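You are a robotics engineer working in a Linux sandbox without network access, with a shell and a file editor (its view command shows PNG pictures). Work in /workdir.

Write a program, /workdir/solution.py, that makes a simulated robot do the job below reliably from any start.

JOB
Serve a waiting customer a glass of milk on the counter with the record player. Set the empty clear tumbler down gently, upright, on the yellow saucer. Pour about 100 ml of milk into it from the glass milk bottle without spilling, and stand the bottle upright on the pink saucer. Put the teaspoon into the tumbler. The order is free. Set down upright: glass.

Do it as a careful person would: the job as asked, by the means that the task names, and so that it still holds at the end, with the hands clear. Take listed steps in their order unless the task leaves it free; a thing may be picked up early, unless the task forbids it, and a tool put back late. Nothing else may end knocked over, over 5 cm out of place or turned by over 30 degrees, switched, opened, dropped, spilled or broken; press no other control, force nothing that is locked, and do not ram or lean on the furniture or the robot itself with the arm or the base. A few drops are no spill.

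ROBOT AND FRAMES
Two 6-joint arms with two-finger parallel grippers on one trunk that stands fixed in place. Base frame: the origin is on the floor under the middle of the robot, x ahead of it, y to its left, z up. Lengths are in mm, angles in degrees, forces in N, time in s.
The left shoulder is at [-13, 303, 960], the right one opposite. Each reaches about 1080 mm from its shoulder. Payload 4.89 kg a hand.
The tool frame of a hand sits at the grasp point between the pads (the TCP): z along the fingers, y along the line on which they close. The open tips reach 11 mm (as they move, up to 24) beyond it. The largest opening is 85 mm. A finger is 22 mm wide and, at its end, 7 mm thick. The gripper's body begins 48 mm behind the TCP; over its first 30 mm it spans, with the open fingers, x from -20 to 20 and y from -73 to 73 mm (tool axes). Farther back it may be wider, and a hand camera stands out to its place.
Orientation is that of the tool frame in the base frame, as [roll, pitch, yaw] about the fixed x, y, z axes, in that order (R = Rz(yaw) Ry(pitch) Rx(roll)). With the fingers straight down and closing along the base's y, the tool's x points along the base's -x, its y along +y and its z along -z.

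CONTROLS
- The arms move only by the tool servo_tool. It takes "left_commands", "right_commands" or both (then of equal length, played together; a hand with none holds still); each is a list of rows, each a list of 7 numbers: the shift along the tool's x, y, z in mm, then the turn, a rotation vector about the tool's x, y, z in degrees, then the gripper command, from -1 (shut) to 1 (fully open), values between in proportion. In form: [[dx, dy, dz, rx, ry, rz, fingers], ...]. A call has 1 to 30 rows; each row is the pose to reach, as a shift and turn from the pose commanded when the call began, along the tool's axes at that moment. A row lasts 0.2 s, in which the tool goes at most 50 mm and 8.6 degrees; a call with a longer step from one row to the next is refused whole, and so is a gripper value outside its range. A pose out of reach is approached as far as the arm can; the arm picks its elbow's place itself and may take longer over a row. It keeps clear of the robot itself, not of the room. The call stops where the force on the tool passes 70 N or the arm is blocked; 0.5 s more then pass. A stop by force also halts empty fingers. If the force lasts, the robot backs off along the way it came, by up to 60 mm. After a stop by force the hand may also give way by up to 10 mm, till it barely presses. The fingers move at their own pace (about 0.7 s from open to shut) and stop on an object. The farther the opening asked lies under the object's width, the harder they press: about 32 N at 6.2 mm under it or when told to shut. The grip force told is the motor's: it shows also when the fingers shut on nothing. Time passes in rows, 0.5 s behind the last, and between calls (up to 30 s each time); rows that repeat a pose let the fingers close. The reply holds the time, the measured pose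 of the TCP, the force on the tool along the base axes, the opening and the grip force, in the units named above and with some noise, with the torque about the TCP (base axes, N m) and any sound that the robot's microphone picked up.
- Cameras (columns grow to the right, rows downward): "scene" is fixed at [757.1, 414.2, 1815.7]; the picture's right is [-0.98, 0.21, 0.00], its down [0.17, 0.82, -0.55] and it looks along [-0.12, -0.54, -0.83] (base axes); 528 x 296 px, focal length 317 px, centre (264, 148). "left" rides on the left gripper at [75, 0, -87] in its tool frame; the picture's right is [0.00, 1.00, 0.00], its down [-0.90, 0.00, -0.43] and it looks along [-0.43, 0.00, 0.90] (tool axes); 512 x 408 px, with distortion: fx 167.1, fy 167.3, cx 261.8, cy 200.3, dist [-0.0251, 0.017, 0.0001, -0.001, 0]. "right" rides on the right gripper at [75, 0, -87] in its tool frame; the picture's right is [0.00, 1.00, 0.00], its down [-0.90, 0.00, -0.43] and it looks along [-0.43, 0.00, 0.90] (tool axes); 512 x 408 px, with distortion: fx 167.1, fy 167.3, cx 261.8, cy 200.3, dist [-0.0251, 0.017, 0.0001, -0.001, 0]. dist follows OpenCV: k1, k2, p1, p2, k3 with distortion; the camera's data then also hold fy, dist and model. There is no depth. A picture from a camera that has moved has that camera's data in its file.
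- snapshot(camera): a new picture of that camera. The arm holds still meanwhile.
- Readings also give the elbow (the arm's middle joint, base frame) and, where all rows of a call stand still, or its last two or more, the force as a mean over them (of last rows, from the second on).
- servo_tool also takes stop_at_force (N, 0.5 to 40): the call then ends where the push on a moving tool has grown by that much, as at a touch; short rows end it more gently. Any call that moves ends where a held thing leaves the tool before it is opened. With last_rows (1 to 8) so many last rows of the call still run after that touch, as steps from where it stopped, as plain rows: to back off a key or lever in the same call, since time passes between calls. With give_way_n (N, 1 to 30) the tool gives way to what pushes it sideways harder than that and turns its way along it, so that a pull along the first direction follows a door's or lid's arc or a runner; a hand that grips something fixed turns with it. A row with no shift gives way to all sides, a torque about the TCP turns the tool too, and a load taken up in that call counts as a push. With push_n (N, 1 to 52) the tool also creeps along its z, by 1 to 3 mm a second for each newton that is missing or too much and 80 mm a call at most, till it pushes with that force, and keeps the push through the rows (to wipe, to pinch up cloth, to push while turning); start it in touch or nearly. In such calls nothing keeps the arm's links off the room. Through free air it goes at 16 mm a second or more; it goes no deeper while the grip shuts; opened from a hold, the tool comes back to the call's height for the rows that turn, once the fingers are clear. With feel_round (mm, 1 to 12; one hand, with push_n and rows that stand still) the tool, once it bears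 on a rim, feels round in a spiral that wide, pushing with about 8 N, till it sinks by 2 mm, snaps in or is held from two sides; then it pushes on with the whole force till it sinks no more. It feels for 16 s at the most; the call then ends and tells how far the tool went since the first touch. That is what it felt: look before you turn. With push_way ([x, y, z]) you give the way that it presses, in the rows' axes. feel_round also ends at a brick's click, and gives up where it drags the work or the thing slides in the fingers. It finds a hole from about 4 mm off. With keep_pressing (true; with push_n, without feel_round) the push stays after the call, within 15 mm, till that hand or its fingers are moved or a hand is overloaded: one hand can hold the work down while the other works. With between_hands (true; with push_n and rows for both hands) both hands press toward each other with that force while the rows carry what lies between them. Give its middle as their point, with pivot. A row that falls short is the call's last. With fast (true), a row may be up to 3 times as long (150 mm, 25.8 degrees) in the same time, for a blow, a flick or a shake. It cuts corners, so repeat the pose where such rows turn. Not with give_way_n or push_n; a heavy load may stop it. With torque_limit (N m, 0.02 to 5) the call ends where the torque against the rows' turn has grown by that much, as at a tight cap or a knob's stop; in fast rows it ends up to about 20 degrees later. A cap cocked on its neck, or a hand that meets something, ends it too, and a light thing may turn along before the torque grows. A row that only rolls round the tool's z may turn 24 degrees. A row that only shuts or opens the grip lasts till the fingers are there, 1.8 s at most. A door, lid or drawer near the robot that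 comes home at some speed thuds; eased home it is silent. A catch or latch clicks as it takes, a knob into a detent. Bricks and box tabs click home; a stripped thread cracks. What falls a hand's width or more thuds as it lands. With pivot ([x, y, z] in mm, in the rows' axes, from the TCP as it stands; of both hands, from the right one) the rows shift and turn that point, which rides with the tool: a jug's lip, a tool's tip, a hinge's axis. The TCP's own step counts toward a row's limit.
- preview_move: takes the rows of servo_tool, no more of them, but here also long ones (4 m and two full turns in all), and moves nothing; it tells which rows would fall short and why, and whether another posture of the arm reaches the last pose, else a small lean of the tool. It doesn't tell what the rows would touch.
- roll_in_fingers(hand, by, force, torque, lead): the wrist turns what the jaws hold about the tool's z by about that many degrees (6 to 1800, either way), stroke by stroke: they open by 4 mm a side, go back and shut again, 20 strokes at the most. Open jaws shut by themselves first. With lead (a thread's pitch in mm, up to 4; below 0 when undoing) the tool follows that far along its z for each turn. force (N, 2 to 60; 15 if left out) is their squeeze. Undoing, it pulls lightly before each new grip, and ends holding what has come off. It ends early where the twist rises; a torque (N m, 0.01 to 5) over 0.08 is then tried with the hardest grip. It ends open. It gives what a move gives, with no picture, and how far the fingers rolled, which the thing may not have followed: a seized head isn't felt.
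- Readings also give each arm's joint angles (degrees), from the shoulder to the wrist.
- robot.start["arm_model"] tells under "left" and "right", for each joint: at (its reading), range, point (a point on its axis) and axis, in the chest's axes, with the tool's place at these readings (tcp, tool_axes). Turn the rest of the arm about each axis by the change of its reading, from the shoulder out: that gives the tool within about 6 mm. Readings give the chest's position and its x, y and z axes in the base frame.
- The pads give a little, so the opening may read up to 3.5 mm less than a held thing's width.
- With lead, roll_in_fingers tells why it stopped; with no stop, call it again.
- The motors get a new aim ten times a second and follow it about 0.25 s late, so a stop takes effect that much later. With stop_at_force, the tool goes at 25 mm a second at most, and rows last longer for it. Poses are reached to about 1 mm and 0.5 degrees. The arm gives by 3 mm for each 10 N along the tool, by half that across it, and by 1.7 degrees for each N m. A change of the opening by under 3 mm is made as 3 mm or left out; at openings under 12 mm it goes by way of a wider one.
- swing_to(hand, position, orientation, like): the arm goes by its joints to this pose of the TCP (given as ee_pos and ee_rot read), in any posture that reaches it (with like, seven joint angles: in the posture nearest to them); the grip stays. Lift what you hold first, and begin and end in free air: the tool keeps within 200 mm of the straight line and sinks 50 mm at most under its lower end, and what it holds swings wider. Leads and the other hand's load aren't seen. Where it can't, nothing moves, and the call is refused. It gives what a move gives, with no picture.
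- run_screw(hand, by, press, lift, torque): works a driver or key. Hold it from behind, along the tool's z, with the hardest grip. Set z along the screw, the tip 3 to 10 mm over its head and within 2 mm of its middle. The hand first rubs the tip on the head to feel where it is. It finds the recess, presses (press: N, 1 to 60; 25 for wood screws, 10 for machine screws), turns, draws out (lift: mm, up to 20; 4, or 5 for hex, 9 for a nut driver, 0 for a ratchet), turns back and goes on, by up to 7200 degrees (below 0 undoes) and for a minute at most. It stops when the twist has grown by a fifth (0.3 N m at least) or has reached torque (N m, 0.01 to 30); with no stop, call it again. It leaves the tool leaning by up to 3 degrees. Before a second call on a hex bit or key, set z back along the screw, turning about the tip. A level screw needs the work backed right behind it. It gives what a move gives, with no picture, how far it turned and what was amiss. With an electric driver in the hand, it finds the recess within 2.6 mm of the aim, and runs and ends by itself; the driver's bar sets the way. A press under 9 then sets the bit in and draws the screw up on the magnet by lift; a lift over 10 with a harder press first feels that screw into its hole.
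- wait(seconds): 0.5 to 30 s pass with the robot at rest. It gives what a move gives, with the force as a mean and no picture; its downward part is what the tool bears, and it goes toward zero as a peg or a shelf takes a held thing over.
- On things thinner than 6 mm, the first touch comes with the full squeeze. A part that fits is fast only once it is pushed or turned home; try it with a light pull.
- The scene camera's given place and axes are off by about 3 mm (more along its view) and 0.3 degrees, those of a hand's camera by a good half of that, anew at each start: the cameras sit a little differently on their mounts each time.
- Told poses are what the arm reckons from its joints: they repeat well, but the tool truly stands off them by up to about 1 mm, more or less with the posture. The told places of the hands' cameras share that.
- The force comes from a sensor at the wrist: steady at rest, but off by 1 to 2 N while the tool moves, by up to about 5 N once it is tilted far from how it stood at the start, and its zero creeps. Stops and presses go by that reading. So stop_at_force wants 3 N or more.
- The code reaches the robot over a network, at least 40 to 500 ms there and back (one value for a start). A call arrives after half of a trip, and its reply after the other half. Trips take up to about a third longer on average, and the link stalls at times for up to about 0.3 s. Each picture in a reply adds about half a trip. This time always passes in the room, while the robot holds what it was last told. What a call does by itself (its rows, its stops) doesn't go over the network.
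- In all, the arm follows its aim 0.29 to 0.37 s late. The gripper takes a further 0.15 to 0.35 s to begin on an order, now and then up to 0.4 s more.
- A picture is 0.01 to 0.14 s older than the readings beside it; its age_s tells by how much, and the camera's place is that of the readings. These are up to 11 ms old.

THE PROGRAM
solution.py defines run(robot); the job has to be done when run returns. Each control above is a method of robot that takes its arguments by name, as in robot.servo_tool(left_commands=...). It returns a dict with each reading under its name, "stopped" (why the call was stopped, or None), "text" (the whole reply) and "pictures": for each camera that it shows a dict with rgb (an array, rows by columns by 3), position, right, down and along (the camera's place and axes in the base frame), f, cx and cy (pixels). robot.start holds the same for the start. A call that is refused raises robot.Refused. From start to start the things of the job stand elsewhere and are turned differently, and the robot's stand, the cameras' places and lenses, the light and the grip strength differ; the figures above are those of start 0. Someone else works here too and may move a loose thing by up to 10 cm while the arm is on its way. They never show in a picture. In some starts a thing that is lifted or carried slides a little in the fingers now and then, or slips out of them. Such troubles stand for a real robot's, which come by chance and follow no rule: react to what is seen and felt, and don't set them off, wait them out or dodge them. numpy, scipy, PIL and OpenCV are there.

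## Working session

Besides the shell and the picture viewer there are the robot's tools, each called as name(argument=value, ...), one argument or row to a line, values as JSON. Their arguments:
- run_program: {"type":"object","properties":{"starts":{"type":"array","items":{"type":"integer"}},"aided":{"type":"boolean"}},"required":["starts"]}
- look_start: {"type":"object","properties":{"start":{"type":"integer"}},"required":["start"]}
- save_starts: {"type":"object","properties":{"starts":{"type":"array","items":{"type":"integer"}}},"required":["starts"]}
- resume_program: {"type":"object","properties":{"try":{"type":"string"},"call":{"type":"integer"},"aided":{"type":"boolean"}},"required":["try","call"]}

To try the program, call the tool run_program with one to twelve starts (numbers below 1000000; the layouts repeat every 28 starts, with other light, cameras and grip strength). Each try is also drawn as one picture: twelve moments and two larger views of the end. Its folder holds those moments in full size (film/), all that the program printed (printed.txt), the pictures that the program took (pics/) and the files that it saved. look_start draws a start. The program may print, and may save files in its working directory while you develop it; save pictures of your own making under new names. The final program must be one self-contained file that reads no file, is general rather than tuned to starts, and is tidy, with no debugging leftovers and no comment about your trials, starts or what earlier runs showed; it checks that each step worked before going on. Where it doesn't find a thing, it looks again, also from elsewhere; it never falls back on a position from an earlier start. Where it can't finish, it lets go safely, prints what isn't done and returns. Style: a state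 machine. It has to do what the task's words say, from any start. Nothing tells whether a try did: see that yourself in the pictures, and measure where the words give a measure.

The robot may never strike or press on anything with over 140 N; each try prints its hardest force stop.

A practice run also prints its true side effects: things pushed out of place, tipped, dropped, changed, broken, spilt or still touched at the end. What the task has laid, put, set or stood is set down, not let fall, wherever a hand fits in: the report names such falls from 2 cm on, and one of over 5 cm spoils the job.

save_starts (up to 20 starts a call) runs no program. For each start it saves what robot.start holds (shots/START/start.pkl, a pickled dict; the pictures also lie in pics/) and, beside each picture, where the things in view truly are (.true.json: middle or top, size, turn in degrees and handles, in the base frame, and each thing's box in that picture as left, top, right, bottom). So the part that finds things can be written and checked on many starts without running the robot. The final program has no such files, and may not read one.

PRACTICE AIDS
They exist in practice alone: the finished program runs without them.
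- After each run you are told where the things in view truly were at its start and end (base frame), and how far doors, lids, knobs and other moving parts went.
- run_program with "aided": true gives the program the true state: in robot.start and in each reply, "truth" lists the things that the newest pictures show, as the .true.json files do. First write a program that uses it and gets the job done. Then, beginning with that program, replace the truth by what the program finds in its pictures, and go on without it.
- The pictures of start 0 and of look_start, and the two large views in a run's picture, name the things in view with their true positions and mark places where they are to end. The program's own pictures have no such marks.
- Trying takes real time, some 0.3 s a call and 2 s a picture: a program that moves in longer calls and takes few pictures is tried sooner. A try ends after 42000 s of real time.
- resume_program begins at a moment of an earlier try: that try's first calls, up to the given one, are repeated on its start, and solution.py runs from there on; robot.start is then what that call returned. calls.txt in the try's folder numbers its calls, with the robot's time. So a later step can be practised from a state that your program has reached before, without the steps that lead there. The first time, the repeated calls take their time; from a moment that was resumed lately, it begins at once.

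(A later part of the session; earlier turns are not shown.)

View /workdir/dev/a.png

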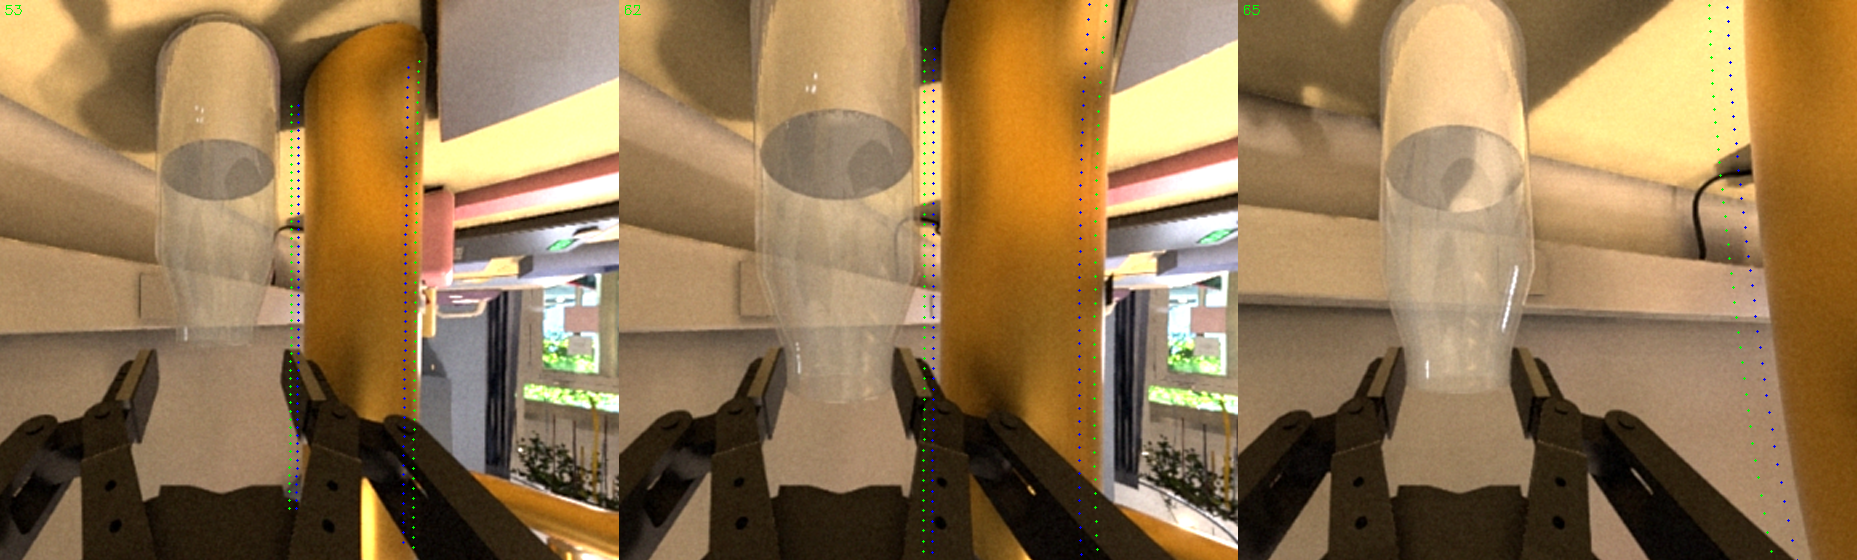

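```bash
cd /workdir/dev; wc -l src/*.py; cat src/10_core.py src/15_things.py
```

```text
  501 src/10_core.py
  116 src/15_things.py
  299 src/20_see.py
  333 src/30_plan.py
   80 src/40_drive.py
  511 src/50_job.py
 1840 total
"""Serve a glass of milk: tumbler to the yellow saucer, pour, bottle to the pink saucer, spoon in.

Lengths are in mm, angles in degrees, forces in N. The right arm does the work and the
left one lends its camera. The job is a state machine; see Job at the end of the file.
"""
from collections import namedtuple
from functools import partial, wraps
from itertools import islice

import cv2
import numpy as np
from scipy.spatial.transform import Rotation

UP = np.array([0.0, 0.0, 1.0])
TOP = 900.0                      # height of the counter top


# ---------------------------------------------------------------- geometry

Pose = namedtuple("Pose", "p R")


def unit(v):
    v = np.asarray(v, float)
    return v / np.linalg.norm(v, axis=-1, keepdims=True)


def turn(axis, degrees):
    return Rotation.from_rotvec(unit(axis) * np.radians(degrees)).as_matrix()


def tipping(a, b):
    """The least turn that takes the unit vector a to b."""
    return turn(np.cross(a, b) + 1e-9, np.degrees(np.arccos(np.clip(np.dot(a, b), -1, 1))))


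def heading(degrees):
    return turn(UP, degrees)[:, 0]


def bearing(v):
    return float(np.degrees(np.arctan2(v[1], v[0])))


def at(xy, z):
    return np.array([xy[0], xy[1], z], float)


def apart(a, b):
    """Distance seen from above."""
    return float(np.hypot(a[0] - b[0], a[1] - b[1]))


def aim(yaw, pitch, roll=0.0):
    """Tool axes with the fingers along yaw and pitched down; at roll 0 the camera hangs below."""
    return turn(UP, yaw) @ turn([0, 1, 0], 90 + pitch) @ turn(UP, roll)


def shifted(pose, by):
    return Pose(pose.p + by, pose.R)


def backed(pose, by):
    """The pose drawn back along the fingers."""
    return Pose(pose.p - by * pose.R[:, 2], pose.R)


def between(a, b, step, swing):
    """Poses after a up to b, at most step mm and swing degrees from one another."""
    spin = Rotation.from_matrix(a.R.T @ b.R).as_rotvec()
    count = max(1, np.linalg.norm(b.p - a.p) / step, np.degrees(np.linalg.norm(spin)) / swing)
    shares = np.linspace(0, 1, int(np.ceil(count)) + 1)[1:]
    turns = Rotation.from_rotvec(shares[:, None] * spin).as_matrix()
    return [Pose(a.p + (b.p - a.p) * s, a.R @ R) for s, R in zip(shares, turns)]


def along(stops, step, swing):
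    return [pose for a, b in zip(stops, stops[1:]) for pose in between(a, b, step, swing)]


def ring(radius, count):
    angles = np.arange(count) * 2 * np.pi / count
    return radius * np.stack([np.cos(angles), np.sin(angles), np.zeros(count)], -1)


def grid(xs, ys, z):
    x, y = np.meshgrid(xs, ys, indexing="ij")
    return np.stack([x, y, np.full(x.shape, float(z))], -1)


def chain(start, end, radius, count):
    """Balls (x, y, z, radius) in a row."""
    return np.column_stack([np.linspace(start, end, count), np.full(count, float(radius))])


def free_lengths(eye, rays, balls):
    """How far each ray from a point runs before it passes through a ball."""
    offsets = balls[:, :3] - eye
    ahead = rays @ offsets.T
    hit = (ahead > 0) & ((offsets ** 2).sum(1) - ahead ** 2 < balls[:, 3] ** 2)
    return np.where(hit, ahead, 1e4).min(1)


def carry(balls, p, R):
    """Balls given in a frame, placed at one or many poses of that frame."""
    centres = np.einsum("...ij,kj->...ki", R, balls[:, :3]) + np.asarray(p)[..., None, :]
    radii = np.broadcast_to(balls[:, 3:], centres.shape[:-1] + (1,))
    return np.concatenate([centres, radii], -1)


# ---------------------------------------------------------------- the arms

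SHOULDER = {"right": np.array([60.0, -420.0, 960.0]), "left": np.array([60.0, 420.0, 960.0])}
INWARD = {"right": 1.0, "left": -1.0}
UPPER_ARM, FOREARM, WRIST_ASIDE, WRIST_LINK, TOOL = 425.0, 392.2, 133.8, 100.0, 242.1
JOINT_RANGES = np.array([[-168, 168], [-93, 110], [6, 160], [-63, 270], [-168, 168], [-172, 172]])
WRIST_UNDER, WRIST_OVER = 1, -1  # the two postures: which side of a level hand the wrist is on
FULL_OPENING = 85.0
CAMERA, CAMERA_AXIS = np.array([75.0, 0.0, -87.0]), unit([-0.43, 0.0, 0.9])     # in the tool frame


def solve_arm(hand, p, R, posture):
    """Joint angles for tool poses, whether the arm reaches them, and balls around its links."""
    side, base, z = INWARD[hand], SHOULDER[hand], R[..., 2]
    wrist = p - TOOL * z - base
    pan = np.arctan2(wrist[..., 1], wrist[..., 0]) - np.arcsin(np.clip(
        side * WRIST_ASIDE / np.hypot(wrist[..., 0], wrist[..., 1]), -1, 1))
    out = np.stack([np.cos(pan), np.sin(pan), np.zeros_like(pan)], -1)
    inward = side * np.cross(UP, out)

    def lean(angle):
        return np.sin(angle)[..., None] * out + np.cos(angle)[..., None] * UP

    def dot(a, b):
        return (a * b).sum(-1)

    bend = posture * np.arccos(np.clip(dot(inward, z), -1, 1))
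    link_angle = np.arctan2(posture * dot(z, out), posture * z[..., 2]) - np.pi / 2
    link = lean(link_angle)
    knee = wrist - WRIST_LINK * link
    far, high = dot(knee, out), knee[..., 2]
    elbow = np.arccos(np.clip((far ** 2 + high ** 2 - UPPER_ARM ** 2 - FOREARM ** 2)
                              / (2 * UPPER_ARM * FOREARM), -1, 1))
    lift = np.arctan2(far, high) - np.arctan2(FOREARM * np.sin(elbow),
                                              UPPER_ARM + FOREARM * np.cos(elbow))
    roll = side * np.arctan2(dot(np.cross(-link, R[..., 0]), z), dot(-link, R[..., 0]))
    joints = np.degrees(np.stack([side * pan, lift, elbow, lift + elbow - link_angle + np.pi / 2,
                                  bend, roll], -1))
    joints[..., 3] = (joints[..., 3] + 76) % 360 - 76
    reached = ((joints > JOINT_RANGES[:, 0]) & (joints < JOINT_RANGES[:, 1])).all(-1)
    reached &= np.abs(np.sin(bend)) > 0.35

    upper, lower = UPPER_ARM * lean(lift), FOREARM * lean(lift + elbow)
    parts = [(upper * s + 138 * inward, 60) for s in (0.4, 0.6, 0.8, 1.0)]
    parts += [(upper + s * inward, 64) for s in (0, 70)]
    parts += [(upper + lower * s + 7 * inward, 44) for s in np.linspace(0.15, 1, 9)]
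    parts += [(upper + lower + s * inward, 44) for s in (-25, 45, 90)]
    parts += [(knee + s * link, 44) for s in (-30, 10, 55)]
    balls = np.stack([np.concatenate([base + centre, np.full(pan.shape + (1,), float(radius))], -1)
                      for centre, radius in parts], -2)
    return joints, reached, balls


def finger_tips(opening):
    """How far the finger tips reach beyond the TCP; they advance on their links as they shut."""
    return np.sqrt(57.2 ** 2 - (opening / 2 - 5.5) ** 2) - 32.7


def hand_balls(opening):
    """Balls around the gripper, in the tool frame; the camera's two come last."""
    half, tip = opening / 2, finger_tips(opening)
    parts = [chain([0, 0, -282], [0, 0, -128], 42, 6), chain([0, -22, -100], [0, 22, -100], 26, 3),
             chain([0, -22, -68], [0, 22, -68], 20, 3), chain([-42, -8, -105], [-42, 8, -105], 20, 2)]
    for s in (-1, 1):
        parts += [chain([0, s * (42 + half / 5), tip - 92], [0, s * (half + 16), tip - 66], 16, 2),
                  chain([0, s * 28, -62], [0, s * (half + 6), tip - 48], 19, 2)]
        for x in (-6, 6):
            parts += [chain([x, s * (half + 23), tip - 52], [x, s * (half + 8), tip - 35], 9, 3),
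                      chain([x, s * (half + 3.5), tip - 24], [x, s * (half + 3.5), tip - 5], 5.5, 3)]
    return np.vstack(parts + [[[55, 0, -116, 12], [83, 0, -104, 23]]])


# ---------------------------------------------------------------- pictures

DIRECTIONS = 12


class View:
    """A picture with its camera, and how far each pixel sees before a known blocker."""

    def __init__(self, picture, blockers):
        self.rgb = np.asarray(picture["rgb"], np.float32)
        self.eye = np.array(picture["position"], float)
        self.axes = np.array([picture["right"], picture["down"], picture["along"]], float)
        self.focal = np.array([picture["f"], picture.get("fy", picture["f"])], float)
        self.centre = np.array([picture["cx"], picture["cy"]], float) - 0.5
        self.dist = np.array(picture.get("dist", np.zeros(5)), float)
        self.free = self.sight(blockers)
        self.cache = {}

    def rays(self, pixels):
        flat = ((np.reshape(pixels, (-1, 1, 2)) - self.centre) / self.focal).astype(float)
        flat = cv2.undistortPoints(flat, np.eye(3), self.dist)[:, 0]
        return unit(np.column_stack([flat, np.ones(len(flat))]) @ self.axes)

    def sight(self, blockers):
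        rows, columns = self.rgb.shape[:2]
        pixels = grid(np.arange(1.5, columns, 4), np.arange(1.5, rows, 4), 0)[..., :2]
        free = free_lengths(self.eye, self.rays(pixels), blockers).reshape(pixels.shape[:2])
        free = cv2.erode(free.T.astype(np.float32), np.ones((3, 3)))
        return cv2.resize(free, (columns, rows), interpolation=cv2.INTER_NEAREST)

    def project(self, points):
        """The pixels at which points appear, and which of the points are in plain sight."""
        x, y, z = np.tensordot(self.axes, points - self.eye, (1, -1)).astype(np.float32)
        distance, z = np.sqrt(x * x + y * y + z * z), np.maximum(z, 1e-3)
        x, y = np.clip(x / z, -3, 3), np.clip(y / z, -3, 3)
        k1, k2, p1, p2, k3, fx, fy, cx, cy = map(float, [*self.dist, *self.focal, *self.centre])
        r = x * x + y * y
        gain = 1 + r * (k1 + r * (k2 + r * k3)) + 2 * (p1 * y + p2 * x)
        pixels = np.stack([(x * gain + p2 * r) * fx + cx, (y * gain + p1 * r) * fy + cy], -1)
        return pixels, distance < sample(self.free, pixels, cv2.INTER_NEAREST)

    def read(self, image, points):
        """The image's values where the points appear, and which of them are in plain sight."""
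        pixels, visible = self.project(points)
        return sample(image, pixels), visible


def per_view(function):
    """Work out an image derived from a view only once."""
    @wraps(function)
    def cached(view):
        if function not in view.cache:
            view.cache[function] = function(view)
        return view.cache[function]
    return cached


def sample(image, pixels, way=cv2.INTER_LINEAR):
    flat = np.reshape(pixels, (-1, 2)).astype(np.float32)
    padded = np.pad(flat, ((0, -len(flat) % 1024), (0, 0))).reshape(-1, 1024, 2)
    values = cv2.remap(image, padded, None, way).reshape((-1,) + image.shape[2:])
    return values[:len(flat)].reshape(np.shape(pixels)[:-1] + image.shape[2:])


def blur(image, sigma):
    return cv2.GaussianBlur(image, (0, 0), sigma)


@per_view
def line_maps(view):
    """For each direction across a line, how much each pixel looks like lying on such a line."""
    shade = np.log(view.rgb.mean(2) + 25)
    x, y = np.meshgrid(np.arange(-6, 7), np.arange(-6, 7))
    maps = []
    for angle in np.arange(DIRECTIONS) * np.pi / DIRECTIONS:
        across = (x * np.cos(angle) + y * np.sin(angle)) / 1.1
        bell = np.exp(-across ** 2 / 2 - (y * np.cos(angle) - x * np.sin(angle)) ** 2 / 10)
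        ridge = bell * (across ** 2 - (bell * across ** 2).sum() / bell.sum())
        strength = np.hypot(*(cv2.filter2D(shade, -1, kernel / bell.sum())
                              for kernel in (ridge, 0.7 * bell * across)))
        maps.append(strength / (strength + 0.01 + blur(strength, 2.5)))
    clutter = blur(np.mean(maps, 0), 3)
    return np.vstack([line - clutter for line in maps])


@per_view
def blueness(view):
    """Shade hardly changes this. Glass, milk, steel and pink are bluer than the counter."""
    return np.log(blur(view.rgb, 0.9) + 12) @ np.float32([-0.6, -0.4, 1])


def slope_of(image):
    """The way in which an image's values grow, at about unit length on a clear edge."""
    slope = np.dstack(np.gradient(image)[::-1])
    size = np.linalg.norm(slope, axis=-1)
    return slope / (size + 0.004 + blur(size, 2.5))[..., None]


@per_view
def blue_slope(view):
    return slope_of(blueness(view))


@per_view
def milk_slope(view):
    """Milk is both bluer and brighter than what shows through the glass around it."""
    smooth = blur(cv2.medianBlur(view.rgb, 5), 0.8)
    return (slope_of(np.log(smooth + 12) @ np.float32([-0.5, 0, 1])) + blue_slope(view)) / 2


def trace(view, curves):
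    """The pixels of curves, the directions to their left, and which pixels are in sight."""
    pixels, visible = view.project(curves)
    steps = np.gradient(pixels, axis=1)
    return pixels, steps[..., ::-1] * [1, -1] / (np.linalg.norm(steps, axis=-1)[..., None] + 1e-6), visible


def lines(view, curves):
    """How well a line in the picture follows each curve."""
    pixels, across, visible = trace(view, curves)
    direction = np.round(np.arctan2(across[..., 1], across[..., 0]) / np.pi * DIRECTIONS) % DIRECTIONS
    pixels[..., 1] += direction * len(view.rgb)
    return (sample(line_maps(view), pixels) * visible).mean(1)


def bluer(view, curves):
    """How surely the picture is bluer to the left of each curve than to its right."""
    pixels, across, visible = trace(view, curves)
    return ((sample(blue_slope(view), pixels) * across).sum(-1) * visible).mean(1)


def climb(score, start, steps, rounds=4):
    """The nearby best of a score that rates many parameter sets at once; also that score."""
    stencil = (np.array(list(np.ndindex((3,) * len(start)))) - 1) * steps
    best = np.array(start, float)
    for scale in 0.5 ** np.arange(rounds):
        for _ in range(4):
            scores = score(best + scale * stencil)
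            best = best + scale * stencil[scores.argmax()]
            if scores.argmax() == len(stencil) // 2:
                break
    return best, scores.max()


def best_of(score, candidates, steps, tries=4):
    """Climb from the best few candidates that lie well apart; the best result and its score."""
    scores = np.concatenate([score(part) for part in np.array_split(candidates, len(candidates) // 4000 + 1)])
    results = []
    for _ in range(tries):
        start = candidates[scores.argmax()]
        results.append(climb(score, start, steps))
        scores[(np.abs(candidates - start) <= 4 * np.array(steps)).all(1)] = -np.inf
    return max(results, key=lambda result: result[1])


def combinations(*values):
    return np.stack(np.meshgrid(*values, indexing="ij"), -1).reshape(-1, len(values))


# Edges of the open gripper that its camera sees against a lighter ground: from, to, and outward.
GRIPPER_EDGES = np.array([[[7, 42.6, 9.9], [-7, 42.6, 9.9], [0, -1, 0]],
                          [[-10.4, 42.6, 5], [-10.4, 42.6, -21], [0, -1, 0]],
                          [[8.7, 43.6, 9.9], [8.7, 45.6, 9.9], [0, 0, 1]],
                          [[8.3, 9, -48], [8.3, 14, -48], [0, 0, 0.7]],
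                          [[17, 31.5, -47], [17, 21, -60], [0, -0.6, 0]]])


def camera_shift(view, pose):
    """How far a hand camera sits from its told place, in the tool frame, going by the open fingers."""
    shade = blur(np.log(view.rgb.mean(2) + 15), 0.8)
    edges = np.vstack([GRIPPER_EDGES, GRIPPER_EDGES * [1, -1, 1]])
    points = np.linspace(edges[:, 0], edges[:, 1], 10)

    def contrast(shifts):
        outside, inside = (view.read(shade, pose.p + (points + side * edges[:, 2] - shifts[:, None, None])
                                     @ pose.R.T)[0] for side in (1, -1))
        return np.clip(outside - inside, -0.2, 2).mean((1, 2)) - 0.001 * (shifts ** 2).sum(1)

    return best_of(contrast, combinations(*[np.arange(-6, 6.1, 1)] * 3), [0.5] * 3)[0]


# ---------------------------------------------------------------- the counter

# The counter's own frame: x from its front edge to the wall, y to the left of the tap's middle.
DEPTH, RIGHT_END = 615.0, -905.0
PLAYER = [140, 490, -830, -410, TOP, 961]            # boxes: from and to in x, y and z
TRAY = [195, 375, -80, 80, TOP, 921]
FIXED_BOXES = np.array([
    PLAYER,
    [145, 182, -450, -420, TOP, 990],                # power switch
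    [115, 490, -830, -705, TOP, 1035],               # tone arm and speed dial
    [190, 378, -95, 95, TOP, 923],                   # drip tray with its feet
    [272, 415, -12, 12, 1095, 1168],                 # spout
    [350, DEPTH, 185, 350, TOP, 1080],               # ribbon machine
    [80, DEPTH, 225, 2000, TOP, 965],                # its table, and the things beyond
    [DEPTH - 25, 2000, -2000, 2000, 0, 3000],        # back wall with its rail
    [-150, 2000, -2000, RIGHT_END + 90, 1030, 1400],  # towel rail
    [-250, 2000, -2000, RIGHT_END, 0, 3000],         # side wall
    [335, 2000, -2000, 2000, 1355, 3000],            # shelf
], float)
FIXED_POSTS = np.array([                             # upright cylinders: x, y, radius, from and to in z
    [320, -580, 152, TOP, 977],                      # platter
    [415, 0, 38, TOP, 1202],                         # tap
    [325, 0, 16, 1150, 1300],                        # its handle
], float)
SLAB = np.array([[0, DEPTH, RIGHT_END, 2000, 0, TOP]], float)


def within(points, box, margin=0.0):
    x, y = points[..., 0], points[..., 1]
    return ((x > box[0] - margin) & (x < box[1] + margin)
            & (y > box[2] - margin) & (y < box[3] + margin))


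def box_gaps(balls, boxes):
    middles, halves = (boxes[:, ::2] + boxes[:, 1::2]) / 2, (boxes[:, 1::2] - boxes[:, ::2]) / 2
    over = np.abs(balls[..., None, :3] - middles) - halves
    gaps = np.linalg.norm(np.maximum(over, 0), axis=-1) + np.minimum(over.max(-1), 0)
    return gaps.min(-1) - balls[..., 3]


def post_gaps(balls, posts):
    aside = np.linalg.norm(balls[..., None, :2] - posts[:, :2], axis=-1) - posts[:, 2]
    over = np.maximum(balls[..., None, 2] - posts[:, 4], posts[:, 3] - balls[..., None, 2])
    gaps = np.hypot(np.maximum(aside, 0), np.maximum(over, 0)) + np.minimum(np.maximum(aside, over), 0)
    return gaps.min(-1) - balls[..., 3]


class Counter:
    """Where the counter stands in the base frame."""

    def __init__(self, x, y, yaw):
        self.origin, self.yaw, self.R = np.array([x, y, 0.0]), yaw, turn(UP, yaw)

    def to_base(self, points):
        return np.asarray(points, float) @ self.R.T + self.origin

    def to_own(self, points):
        return (np.asarray(points, float) - self.origin) @ self.R

    def gaps(self, balls):
        """Room between each ball and the furniture."""
        own = np.concatenate([self.to_own(balls[..., :3]), balls[..., 3:]], -1)
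        return np.minimum(box_gaps(own, np.vstack([FIXED_BOXES, SLAB])), post_gaps(own, FIXED_POSTS))

    def bare(self, points, margin):
        """Which points lie over free counter top, a margin from all that is fixed on it."""
        own = self.to_own(points)
        balls = np.concatenate([own[..., :2], np.broadcast_to([TOP + 5, 0], own[..., :2].shape)], -1)
        room = np.minimum(box_gaps(balls, FIXED_BOXES), post_gaps(balls, FIXED_POSTS))
        return (room > margin) & (own[..., 0] > margin)

    def blockers(self):
        """Balls that stand for the tap in pictures."""
        return carry(np.vstack([chain([415, 0, 930], [415, 0, 1175], 42, 9),
                                chain([325, 0, 1160], [325, 0, 1290], 15, 8),
                                chain([285, 0, 1105], [290, 0, 1150], 14, 3),
                                chain([300, 0, 1152], [380, 0, 1152], 14, 5)]), self.origin, self.R)


@per_view
def yellowness(view):
    """+1 where the picture has the counter's yellow, -1 where it is as grey as most of the room."""
    lit = blueness(view)[view.rgb.mean(2) > 0.5 * view.rgb.mean()]
    yellow, grey = np.percentile(lit, [8, 70])
    return np.clip(4 - 8 * (blueness(view) - yellow) / (grey - yellow), -1, 1).astype(np.float32)


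def counter_pattern(step):
    """Levels of points on and about the counter, each with +1 (yellow), -1 (not so) or 0."""
    xs, ys = np.arange(-80 + step / 2, 540, step), np.arange(-800 + step / 2, 200, step)
    flat = grid(xs, ys, TOP)
    front = within(flat, [0, 80, -800, 200]) * 1.0 - within(flat, [-80, 0, -800, 200])
    beside = within(flat, [80, 540, -370, -80]) * 0.5 + within(flat, [195, 375, 80, 160]) * 0.5
    return [(flat, front + beside), (grid(xs, ys, TRAY[5]), within(flat, TRAY) * -1.5),
            (grid(xs, ys, PLAYER[5]), within(flat, PLAYER) * -0.5)]


def find_counter(views):
    """The counter's place, from its front edge, the record player and the drip tray; or None."""
    def seen(points):
        readings = [view.read(yellowness(view), points) for view in views]
        total = sum(np.where(visible, value, 0) for value, visible in readings)
        return (total / np.maximum(sum(visible for _, visible in readings), 1)).astype(np.float32)

    step, best = 20.0, (-np.inf,)
    pattern = counter_pattern(step)
    xs, ys = np.arange(200, 1500, step), np.arange(-1500, 1000, step)
    for yaw in np.arange(-90, 90.1, 3):
        R = turn(UP, yaw)
        fit = sum(cv2.matchTemplate(seen(grid(xs, ys, points[0, 0, 2]) @ R.T),
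                                    weights.astype(np.float32), cv2.TM_CCORR)
                  for points, weights in pattern)
        i, j = np.unravel_index(fit.argmax(), fit.shape)
        origin = R @ at([xs[i], ys[j]] - pattern[0][0][0, 0, :2], 0)
        best = max(best, (fit[i, j], origin[0], origin[1], yaw))
    if best[0] < 0.5 * sum(np.abs(weights).sum() for _, weights in pattern):
        return None
    return refine_counter(views, Counter(*best[1:]), 24, 3)


def refine_counter(views, counter, reach, swing):
    """The counter's place more exactly, from the edges of its front, the tray and the record player."""
    middle = np.array([200.0, -300.0, 0.0])
    tray = [[191, -77, 914], [369, -77, 914], [369, 79, 914], [191, 79, 914], [191, -77, 914]]
    curves = [np.linspace(a, b, 12)[1:-1] for a, b in zip(tray, tray[1:])]
    curves += [np.linspace([4, -800, 882], [4, 400, 882], 40), ring(149.5, 40) + [319.5, -581, 972],
               np.linspace([160, -410.5, 917], [470, -410.5, 917], 20)]

    def score(moves):
        turns = Rotation.from_rotvec(-np.radians(moves[:, 2:]) * UP).as_matrix()
        placed = [counter.to_base((curve - middle) @ turns + middle + (moves * [1, 1, 0])[:, None])
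                  for curve in curves]
        return sum(bluer(view, curve) * np.sqrt(curve.shape[1]) for view in views for curve in placed)

    offsets = np.linspace(-reach, reach, 13)
    (x, y, yaw), _ = best_of(score, combinations(offsets, offsets, np.linspace(-swing, swing, 9)),
                             [reach / 12, reach / 12, swing / 8])
    return Counter(*counter.to_base(middle + [x, y, 0] - turn(UP, yaw) @ middle)[:2], counter.yaw + yaw)


# ---------------------------------------------------------------- the things

# A thing is a Pose. Standing things have their origin under their axis; the spoon has it
# at the tip of the bowl, with z along the handle.
GLASS_HEIGHT, BOTTLE_HEIGHT, NECK_HEIGHT, SPOON_LENGTH = 90.5, 176.0, 160.0, 140.0
PROFILES = {"glass": [(0, 30.8), (GLASS_HEIGHT, 35.8)],              # (height, outer radius)
            "bottle": [(0, 40.0), (119.5, 40.0), (NECK_HEIGHT, 27.2), (BOTTLE_HEIGHT, 27.2)]}
GLASS_TAPER = 3.2                        # how far its wall leans out
FLOORS = {"glass": 6.0, "bottle": 5.0}
WALLS = {"glass": 2.0, "bottle": 2.5}
SAUCERS = ("yellow saucer", "pink saucer")
SAUCER_WELL, SAUCER_RADIUS, SAUCER_HEIGHT = 35.0, 60.0, 14.0
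PROFILES.update(dict.fromkeys(SAUCERS, [(0, SAUCER_WELL), (SAUCER_HEIGHT, SAUCER_RADIUS)]))
SEATS = {"glass": 5.0, "bottle": 7.0}    # how high a foot stands in a saucer
HOLDBACK_ML = 22.0                       # milk flows only while it stands a little over the lip
EBB_ML = 9.0                             # so much still runs out once the tipping stops

Load = namedtuple("Load", "name p R")    # a held thing's own frame, in the tool frame


def radius_of(name, heights):
    return np.interp(heights, *zip(*PROFILES[name]))


def standing(foot, axis=UP):
    return Pose(np.array(foot, float), tipping(UP, axis))


def lying(middle, yaw):
    """A spoon on the counter, its handle pointing along yaw."""
    return Pose(at(middle, TOP + 6) - SPOON_LENGTH / 2 * heading(yaw), aim(yaw, 0))


def lies(thing):
    return thing.R[2, 2] < 0.5


def middle_of(spoon):
    return spoon.p + SPOON_LENGTH / 2 * spoon.R[:, 2]


def resting(name, places, things):
    """Feet and axes of a round thing at some places; partly on a saucer's rim, it leans."""
    feet, axes = np.column_stack([places, np.full(len(places), TOP)]), np.tile(UP, (len(places), 1))
    for saucer in (things[other] for other in SAUCERS if other in things and name not in SAUCERS):
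        radius, seat, rim = radius_of(name, 0), SEATS[name], SAUCER_HEIGHT
        offsets = (feet - saucer.p) * [1, 1, 0] + 1e-6
        distances = np.linalg.norm(offsets, axis=1)
        knots = [5, *(SAUCER_RADIUS + np.array([-radius, -1, 1, radius - 2, radius]))]
        feet[:, 2] += np.interp(distances, knots, [seat, (seat + rim) / 2, rim, rim, rim / 2, 0])
        leans = np.interp(distances, knots, [0, (seat - rim) / 2, seat - rim, rim, rim / 2, 0]) / radius
        axes += leans[:, None] * unit(offsets)
    return feet, unit(axes)


def fallen(places):
    """Feet and axes of the glass on its side; a place is x and y of its middle, and where its mouth points."""
    axes = Rotation.from_rotvec(np.radians(places[:, 2:]) * UP).apply(aim(0, -GLASS_TAPER)[:, 2])
    middles = np.column_stack([places[:, :2], np.full(len(places), TOP + radius_of("glass", GLASS_HEIGHT / 2))])
    return middles - GLASS_HEIGHT / 2 * axes, axes


def holding(name, thing, pose):
    return Load(name, pose.R.T @ (thing.p - pose.p), pose.R.T @ thing.R)


def centred(load):
    """The load as it sits once the shutting fingers have drawn its axis between them."""
    axis = unit(load.R[:, 2] * [1, 0, 1])
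    reach = -load.p @ load.R[:, 2]
    return Load(load.name, (load.p + reach * load.R[:, 2]) * [1, 0, 1] - reach * axis,
                tipping(load.R[:, 2], axis) @ load.R)


def slid(load, moves):
    """Places and axes of a load after moves: along its axis, out of the jaws, and round the pads."""
    outward = np.cross(load.R[:, 2], [0, 1, 0])
    turns = Rotation.from_rotvec(np.radians(moves[:, 2:]) * [0, 1, 0])
    places = load.p - moves[:, :1] * load.R[:, 2] + moves[:, 1:2] * outward * np.sign(outward[2])
    return turns.apply(places), turns.as_matrix() @ load.R


def tool_for(load, thing):
    """The tool pose that puts the held thing at a given pose."""
    R = thing.R @ load.R.T
    return Pose(thing.p - R @ load.p, R)


def thing_at(load, pose):
    return Pose(pose.p + pose.R @ load.p, pose.R @ load.R)


def ml_up_to(name, levels):
    radii = radius_of(name, (levels + FLOORS[name]) / 2) - WALLS[name]
    return np.pi * radii ** 2 * (levels - FLOORS[name]) / 1000


def level_of(name, ml):
    levels = np.arange(FLOORS[name], PROFILES[name][1][0])
    return np.interp(ml, ml_up_to(name, levels), levels)


def kept_at(tilt):
    """How many ml stay in the bottle when it is tipped by so many degrees."""
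    heights = np.arange(FLOORS["bottle"] + 0.5, BOTTLE_HEIGHT)
    radii = radius_of("bottle", heights) - WALLS["bottle"]
    surface = np.clip((radii[-1] - (BOTTLE_HEIGHT - heights) / np.tan(np.radians(tilt))) / radii, -1, 1)
    areas = (np.arccos(surface) - surface * np.sqrt(1 - surface ** 2)) * radii ** 2
    return areas.sum() / 1000 + HOLDBACK_ML


def tilt_keeping(ml):
    tilts = np.arange(99.0, 40, -1)
    return float(np.interp(ml, [kept_at(tilt) for tilt in tilts], tilts))
```

```bash
cd /workdir/dev; cat src/20_see.py
```

```text
# ---------------------------------------------------------------- seeing round things

MOST_SHIFT = 160.0               # how far from its last place a thing is looked for
LEAST_SCORES = {"glass": 0.85, "bottle": 0.7, "spoon": 0.5, "yellow saucer": 0.75, "pink saucer": 0.75,
                "fallen glass": 1.25, "held glass": 0.42, "held bottle": 0.55, "held spoon": 0.37,
                "milk in glass": 0.34, "milk in bottle": 0.29, "rising milk": 0.55, "spoon in glass": 0.2}


def sure(what, score, share=1.0):
    return score > share * LEAST_SCORES[what]


class Outline:
    """The curves by which a round thing shows in a view, for many poses of it at once."""

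    def __init__(self, name, view, feet, axes):
        self.name, self.feet = name, feet[:, None]
        self.axes = np.broadcast_to(axes, feet.shape)[:, None]
        offset = view.eye - self.feet
        self.eye_height = (offset * self.axes).sum(-1)
        level = offset - self.eye_height[..., None] * self.axes
        self.eye_distance = np.linalg.norm(level, axis=-1)
        self.frames = np.concatenate([unit(level), np.cross(self.axes, unit(level)), self.axes], 1)

    def points(self, angles, heights, inset=0.0):
        """Points on the wall; the angles count round the axis from the camera's side."""
        radii = radius_of(self.name, heights) - inset
        own = np.broadcast_arrays(radii * np.cos(angles), radii * np.sin(angles), heights)
        return self.feet + np.stack(own, -1) @ self.frames

    def grazing(self, heights):
        """The angles at which the wall is seen edge on."""
        slopes = radius_of(self.name, heights + 0.5) - radius_of(self.name, heights - 0.5)
        reach = radius_of(self.name, heights) + slopes * (self.eye_height - heights)
        return np.arccos(np.clip(reach / self.eye_distance, -0.95, 0.95))

    def sides(self, low, high, count, inset=0.0):
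        heights = np.linspace(low, high, count)
        return [self.points(sign * self.grazing(h), h, inset) for sign, h in ((1, heights), (-1, heights[::-1]))]

    def near_arc(self, height, count, inset=0.0):
        return self.points(self.grazing(height) * np.linspace(-0.9, 0.9, count), height, inset)

    def far_arc(self, height, count, inset=0.0):
        return self.points(np.pi + (np.pi - self.grazing(height)) * np.linspace(-0.9, 0.9, count),
                           height, inset)


def milk_edge(name, view, feet, axes, levels, count=64):
    """How surely the edge of the milk's surface shows in a glass or bottle at each pose or level."""
    levels = np.reshape(levels, (-1, 1))
    shape = Outline(name, view, feet + levels * (axes - UP), UP)
    pixels, across, visible = trace(view, shape.points(np.linspace(-3.1, 3.1, count), levels, WALLS[name]))
    edge = (sample(milk_slope(view), pixels) * across).sum(-1) * visible
    return edge.sum(1) / np.maximum(visible.sum(1), 0.62 * count)


def milk_in(name, view, thing):
    """The ml of milk that are seen in the glass or the bottle; None if no surface is seen."""
    levels = np.arange(FLOORS[name] + 2, 0.7 * PROFILES[name][-1][0], 0.25)
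    scores = milk_edge(name, view, thing.p, thing.R[:, 2], levels)
    ml = float(ml_up_to(name, levels[scores.argmax()]))
    return ml if sure(f"milk in {name}", scores.max()) else None


class Gauge:
    """Tells the ml in the glass and the bottle together, from the level that rises during a pour.

    That total stays the same, so each picture adds to the evidence of the earlier ones.
    """

    def __init__(self, total, known):
        self.total, self.known = total, known
        self.totals = np.arange(0, total + 70)
        self.evidence = np.zeros(len(self.totals))

    def update(self, view, glass, in_bottle):
        amounts = self.totals - in_bottle - EBB_ML
        edges = milk_edge("glass", view, glass.p, UP, level_of("glass", amounts))
        self.evidence = 0.75 * self.evidence + edges * (amounts > 20) * (amounts < 200)
        if sure("rising milk", self.evidence.max()):
            self.total, self.known = float(self.totals[self.evidence.argmax()]), True


def likeness(name, view, feet, axes, milk=0.0):
    """How much the view looks like having a round thing at each pose: about 1 if so, 0 if not."""
    shape = Outline(name, view, feet, axes)
    if name in SAUCERS:
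        rim = shape.points(np.linspace(-3, 3, 24), SAUCER_HEIGHT)
        return bluer(view, rim) * (1.8 if name == "pink saucer" else -1.8)
    if name == "glass":
        curves = [*shape.sides(8, 84, 7), shape.near_arc(GLASS_HEIGHT, 11, 1), shape.far_arc(GLASS_HEIGHT, 11, 1),
                  shape.near_arc(0, 7), shape.far_arc(FLOORS[name], 7, 2)]
        score = np.array([1.3, 1.3, 1.5, 1.5, 1, 1]) @ [lines(view, curve) for curve in curves]
        return score + 1.2 * milk_edge(name, view, feet, axes, level_of(name, milk), 32) if milk else score
    curves = [*shape.sides(5, 114, 8, 0.5), *shape.sides(124, 172, 6, 0.5),
              shape.far_arc(BOTTLE_HEIGHT, 8, 0.5), shape.near_arc(0, 8, 2)]
    return sum(0.3 * bluer(view, curve) + 0.6 * lines(view, curve) for curve in curves)


def bottle_foot(view, feet, axes):
    """How well the edges at the bottle's foot fit; they tell best how far away it stands."""
    shape = Outline("bottle", view, feet, axes)
    foot, floor = shape.near_arc(0, 12, 2), shape.near_arc(FLOORS["bottle"], 12, WALLS["bottle"])
    return 3 * lines(view, foot) + bluer(view, foot) + 2 * lines(view, floor)


def search_area(counter, near, step, reach=MOST_SHIFT):
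    """Points on the counter top: about a place where a thing was, or wherever things may stand."""
    if near is None:
        return counter.to_base(grid(np.arange(-20, DEPTH, step), np.arange(-720, 230, step), TOP))
    offsets = np.arange(-reach, reach + 1, step)
    return at(near, 0) + grid(offsets, offsets, TOP) @ counter.R.T


def find_round(name, views, counter, things, near=None, milk=0.0):
    """The pose of a saucer, the glass or the bottle on the counter; None if it isn't seen.

    It takes less to be believed close to where it was than at another place.
    """
    def score(places, exactly=False):
        feet, axes = resting(name, places, things)
        return sum(likeness(name, view, feet, axes, milk) + (exactly and bottle_foot(view, feet, axes))
                   for view in views) / np.sqrt(len(views))

    def best_about(place, **options):
        places = search_area(counter, place, 1, 8).reshape(-1, 3)[:, :2]
        return best_of(partial(score, **options), places, [0.5] * 2, 1)

    step = 4.0 if name in SAUCERS else 3.0 if near is None else 2.0
    places = search_area(counter, near, step).reshape(-1, 3)
    places = places[counter.bare(places, 20), :2]
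    for other in {"glass", "bottle"} & set(things) - {name} if name not in SAUCERS else ():
        places = places[np.linalg.norm(places - things[other].p[:2], axis=1) > 60]
    place, best = best_of(score, places, [step / 2] * 2)
    share = 1.0
    if near is not None and (close_by := best_about(near))[1] > best - 0.25:
        (place, best), share = close_by, 0.62
    if name == "bottle":
        place, _ = best_about(place, exactly=True)
    feet, axes = resting(name, place[None], things)
    return standing(feet[0], axes[0]) if sure(name, best, share) else None


def find_fallen_glass(views, counter, before=None):
    """The pose of the glass on its side, anywhere or close to where it lay; None if it isn't seen so."""
    def score(places):
        return sum(likeness("glass", view, *fallen(places)) for view in views) / np.sqrt(len(views))

    points, yaws, share = search_area(counter, None, 6), np.arange(0, 360, 15), 1.0
    if before:
        points = search_area(counter, before.p + GLASS_HEIGHT / 2 * before.R[:, 2], 2, 24)
        yaws, share = bearing(before.R[:, 2]) + np.arange(-12, 13, 4), 0.45
    places = np.array([[x, y, yaw] for x, y, _ in points[counter.bare(points, 0)] for yaw in yaws])
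    place, best = best_of(score, places, [3, 3, 6], 12)
    feet, _ = fallen(place[None])
    return Pose(feet[0], aim(place[2], -GLASS_TAPER)) if sure("fallen glass", best, share) else None


# ---------------------------------------------------------------- seeing the spoon

# Half widths along the spoon, from the tip of the bowl.
BOWL = np.array([[0.5, 3, 7, 12, 18, 24, 30, 35, 39, 42.5], [4, 6.8, 9.5, 12, 13.7, 14, 13.3, 11.5, 8.7, 4.3]])
HANDLE = np.array([[42.5, SPOON_LENGTH], [2.0, 4.5]])


def spoon_template(yaw, step):
    """Weights that favour a spoon, with its handle along yaw, and bare counter all round it."""
    offsets = np.arange(-84, 85, step)
    points = grid(offsets, offsets, 0) @ turn(UP, yaw)
    weights = 0
    for widths in (BOWL, HANDLE):
        part = np.abs(points[..., 1]) < np.interp(points[..., 0] + SPOON_LENGTH / 2, *widths, 0, 0)
        inside = blur(part.astype(np.float32), 1.2 / step)
        around = np.clip(4 * blur(part.astype(np.float32), 5 / step), 0, 1) * (1 - inside)
        weights = weights + (inside / inside.sum() - around / around.sum())
    return weights.astype(np.float32)


def find_spoon(views, counter, near=None):
    """The pose of the spoon that lies on the counter; None if it isn't seen."""
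    step = 2.0
    points = search_area(counter, near, step, MOST_SHIFT + SPOON_LENGTH / 4) + 6 * UP
    bare = counter.bare(points, 3)
    total, count = np.zeros((2,) + bare.shape, np.float32)
    for view in views:
        blue, visible = view.read(blueness(view), points)
        if (visible & bare).sum() > 500:
            levels = np.clip((blue - np.median(blue[visible & bare])) * 200 + 100, 0, 255).astype(np.uint8)
            levels[~(visible & bare)] = 100
            above = levels.astype(np.float32) - cv2.medianBlur(levels, 31)
            weight = (visible & bare) / ((points - view.eye) ** 2).sum(-1)
            total, count = total + weight * np.clip(above / 30, -0.3, 1), count + weight
    steel = (total / (count + 1e-9)).astype(np.float32)
    best = (-np.inf,)
    for yaw in np.arange(0, 360, 3.0):
        fit = cv2.filter2D(steel, -1, spoon_template(yaw, step), borderType=cv2.BORDER_CONSTANT)
        best = max(best, (fit.max(), fit.argmax(), yaw))
    spoon = lying(points.reshape(-1, 3)[best[1]], counter.yaw + best[2])
    return spoon if sure("spoon", best[0]) else None


@per_view
def tone(view):
    return np.dstack([np.log(blur(view.rgb.mean(2), 0.7) + 25), 2 * blueness(view)])


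def handle_shows(view, glass):
    """Whether a spoon's handle is seen to lean in the glass and to stand out over its rim."""
    lengths = np.linspace(50, 134, 22)

    def differ(a, b):
        return np.linalg.norm(a - b, axis=-1)

    def score(leanings):
        ways = Rotation.from_rotvec(np.radians(leanings[:, :1]) * UP).apply([1, 0, 0])
        tips = glass.p + 8 * UP - leanings[:, 1:2] * ways + leanings[:, 2:] * np.cross(UP, ways)
        axes = unit(glass.p + GLASS_HEIGHT * UP + 32 * ways - tips)[:, None]
        middle = tips[:, None] + lengths[:, None] * axes
        aside = unit(np.cross(axes, middle - view.eye)) * (np.interp(lengths, *HANDLE) + 2.5)[:, None]
        (own, visible), (left, _), (right, _) = (view.read(tone(view), middle + k * aside) for k in (0, 1, -1))
        streak = np.clip(differ(own, left) + differ(own, right) - 1.5 * differ(left, right), -0.1, 0.6) * visible
        span = differ(view.project(middle[:, 0])[0], view.project(middle[:, -1])[0])
        return streak.reshape(len(tips), 2, -1).mean(2).min(1) * np.minimum(1, span / 40)

    leanings = combinations(np.arange(0, 360, 2.0), np.arange(4, 30, 3), np.arange(-12, 13, 3))
    return sure("spoon in glass", best_of(score, leanings, [1, 1.5, 1.5])[1])


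# ---------------------------------------------------------------- seeing what the hand holds

@per_view
def glitter(view):
    """Near 1 where the brightness changes as quickly as on polished steel, near 0 where it is even."""
    change = np.hypot(*np.gradient(tone(view)[..., 0]))
    return blur(change / (change + 0.045), 1.2)


def bowl_outlines(grown):
    """The spoon's bowl as the hand's camera sees it: face on, or edge on to either side."""
    lengths = BOWL[0] + grown * (BOWL[0] / BOWL[0].mean() - 1)
    hollow = np.interp(BOWL[0], [0, 30, 43], [9.5, 6, 3])
    back = np.interp(BOWL[0], [0, 8, 20, 33, 43], [11.5, 14, 13.5, 10, 4])
    return [np.column_stack([np.full(2 * len(lengths), -5.0), aside + np.r_[left[::-1] + grown, right - grown],
                             np.r_[lengths[::-1], lengths]])
            for left, right in ((BOWL[1], -BOWL[1]), (back, hollow), (-hollow, -back)) for aside in (-1.5, 0, 1.5)]


def bowl_likeness(view, places, turns):
    """How much the view looks like having the spoon's glittering bowl at each pose."""
    def placed(outline):
        return places[:, None] + outline @ turns.transpose(0, 2, 1)

    def glitters(outline):
        return view.read(glitter(view), placed(outline))[0].mean(1)

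    return np.max([2 * lines(view, placed(edge)) + 1.5 * (glitters(inside) - glitters(outside))
                   for edge, inside, outside in zip(*map(bowl_outlines, (0, -2, 2.5)))], 0)


def held_likeness(name, view, places, turns):
    """How much the hand camera's view looks like having the held thing at each pose."""
    if name == "spoon":
        return bowl_likeness(view, places, turns)
    shape = Outline(name, view, places, turns[:, :, 2])
    if name == "glass":
        curves = [*shape.sides(5, 80, 12), shape.near_arc(91, 15, 1.3), shape.far_arc(91, 15, 1.5),
                  shape.far_arc(FLOORS[name], 11, 1.7), shape.near_arc(2.7, 11)]
        return sum(lines(view, curve) for curve in curves) + 0.15 * bluer(view, shape.near_arc(0, 11))
    shoulder, neck = shape.sides(122, 158, 12), shape.sides(161, 174, 6)
    lip = [shape.near_arc(BOTTLE_HEIGHT, 15, 0.5), shape.far_arc(BOTTLE_HEIGHT, 15, 1)]
    parts = [(0.4, shape.sides(50, 90, 8)), (0.6, shape.sides(95, 117, 6)), (1.2, shoulder), (1.0, neck),
             (1.0, lip), (0.3, shape.sides(122, 158, 12, 3.5)), (1.0, shape.sides(161, 174, 6, 3.3))]
    return (sum(weight * lines(view, curve) for weight, curves in parts for curve in curves)
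            + 0.1 * sum(bluer(view, curve) for curve in shoulder + neck)
            + 0.4 * np.maximum(-bluer(view, lip[0]), bluer(view, lip[1])))


def find_slide(load, view, pose):
    """How the load has moved in the fingers (see slid); None if it isn't recognised.

    The spoon swivels easily; a round thing hardly leans unless it has slid down as well.
    """
    def score(moves):
        places, turns = slid(load, moves)
        usual = [3, 2.5, 1.5] + np.maximum(moves[:, :1], 0) * [0, 0.1, 0.25]
        doubt = np.log1p((moves / usual) ** 2) @ weights
        return held_likeness(load.name, view, pose.p + places @ pose.R.T, pose.R @ turns) - doubt

    if load.name == "spoon":
        weights = [0.045, 0.2, 0.012]
        moves = combinations(np.arange(-15, 30, 1.5), [0], np.arange(-70, 12, 1.5))
    else:
        weights = [0.015, 0.2, 0.1]
        moves = combinations(np.arange(-6, 50, 1.5), np.arange(-12, 17, 2), np.arange(-15, 15.1, 1.5))
    move, best = best_of(score, moves, [0.75, 1, 0.75], 6)
    return move if sure(f"held {load.name}", best) else None
```

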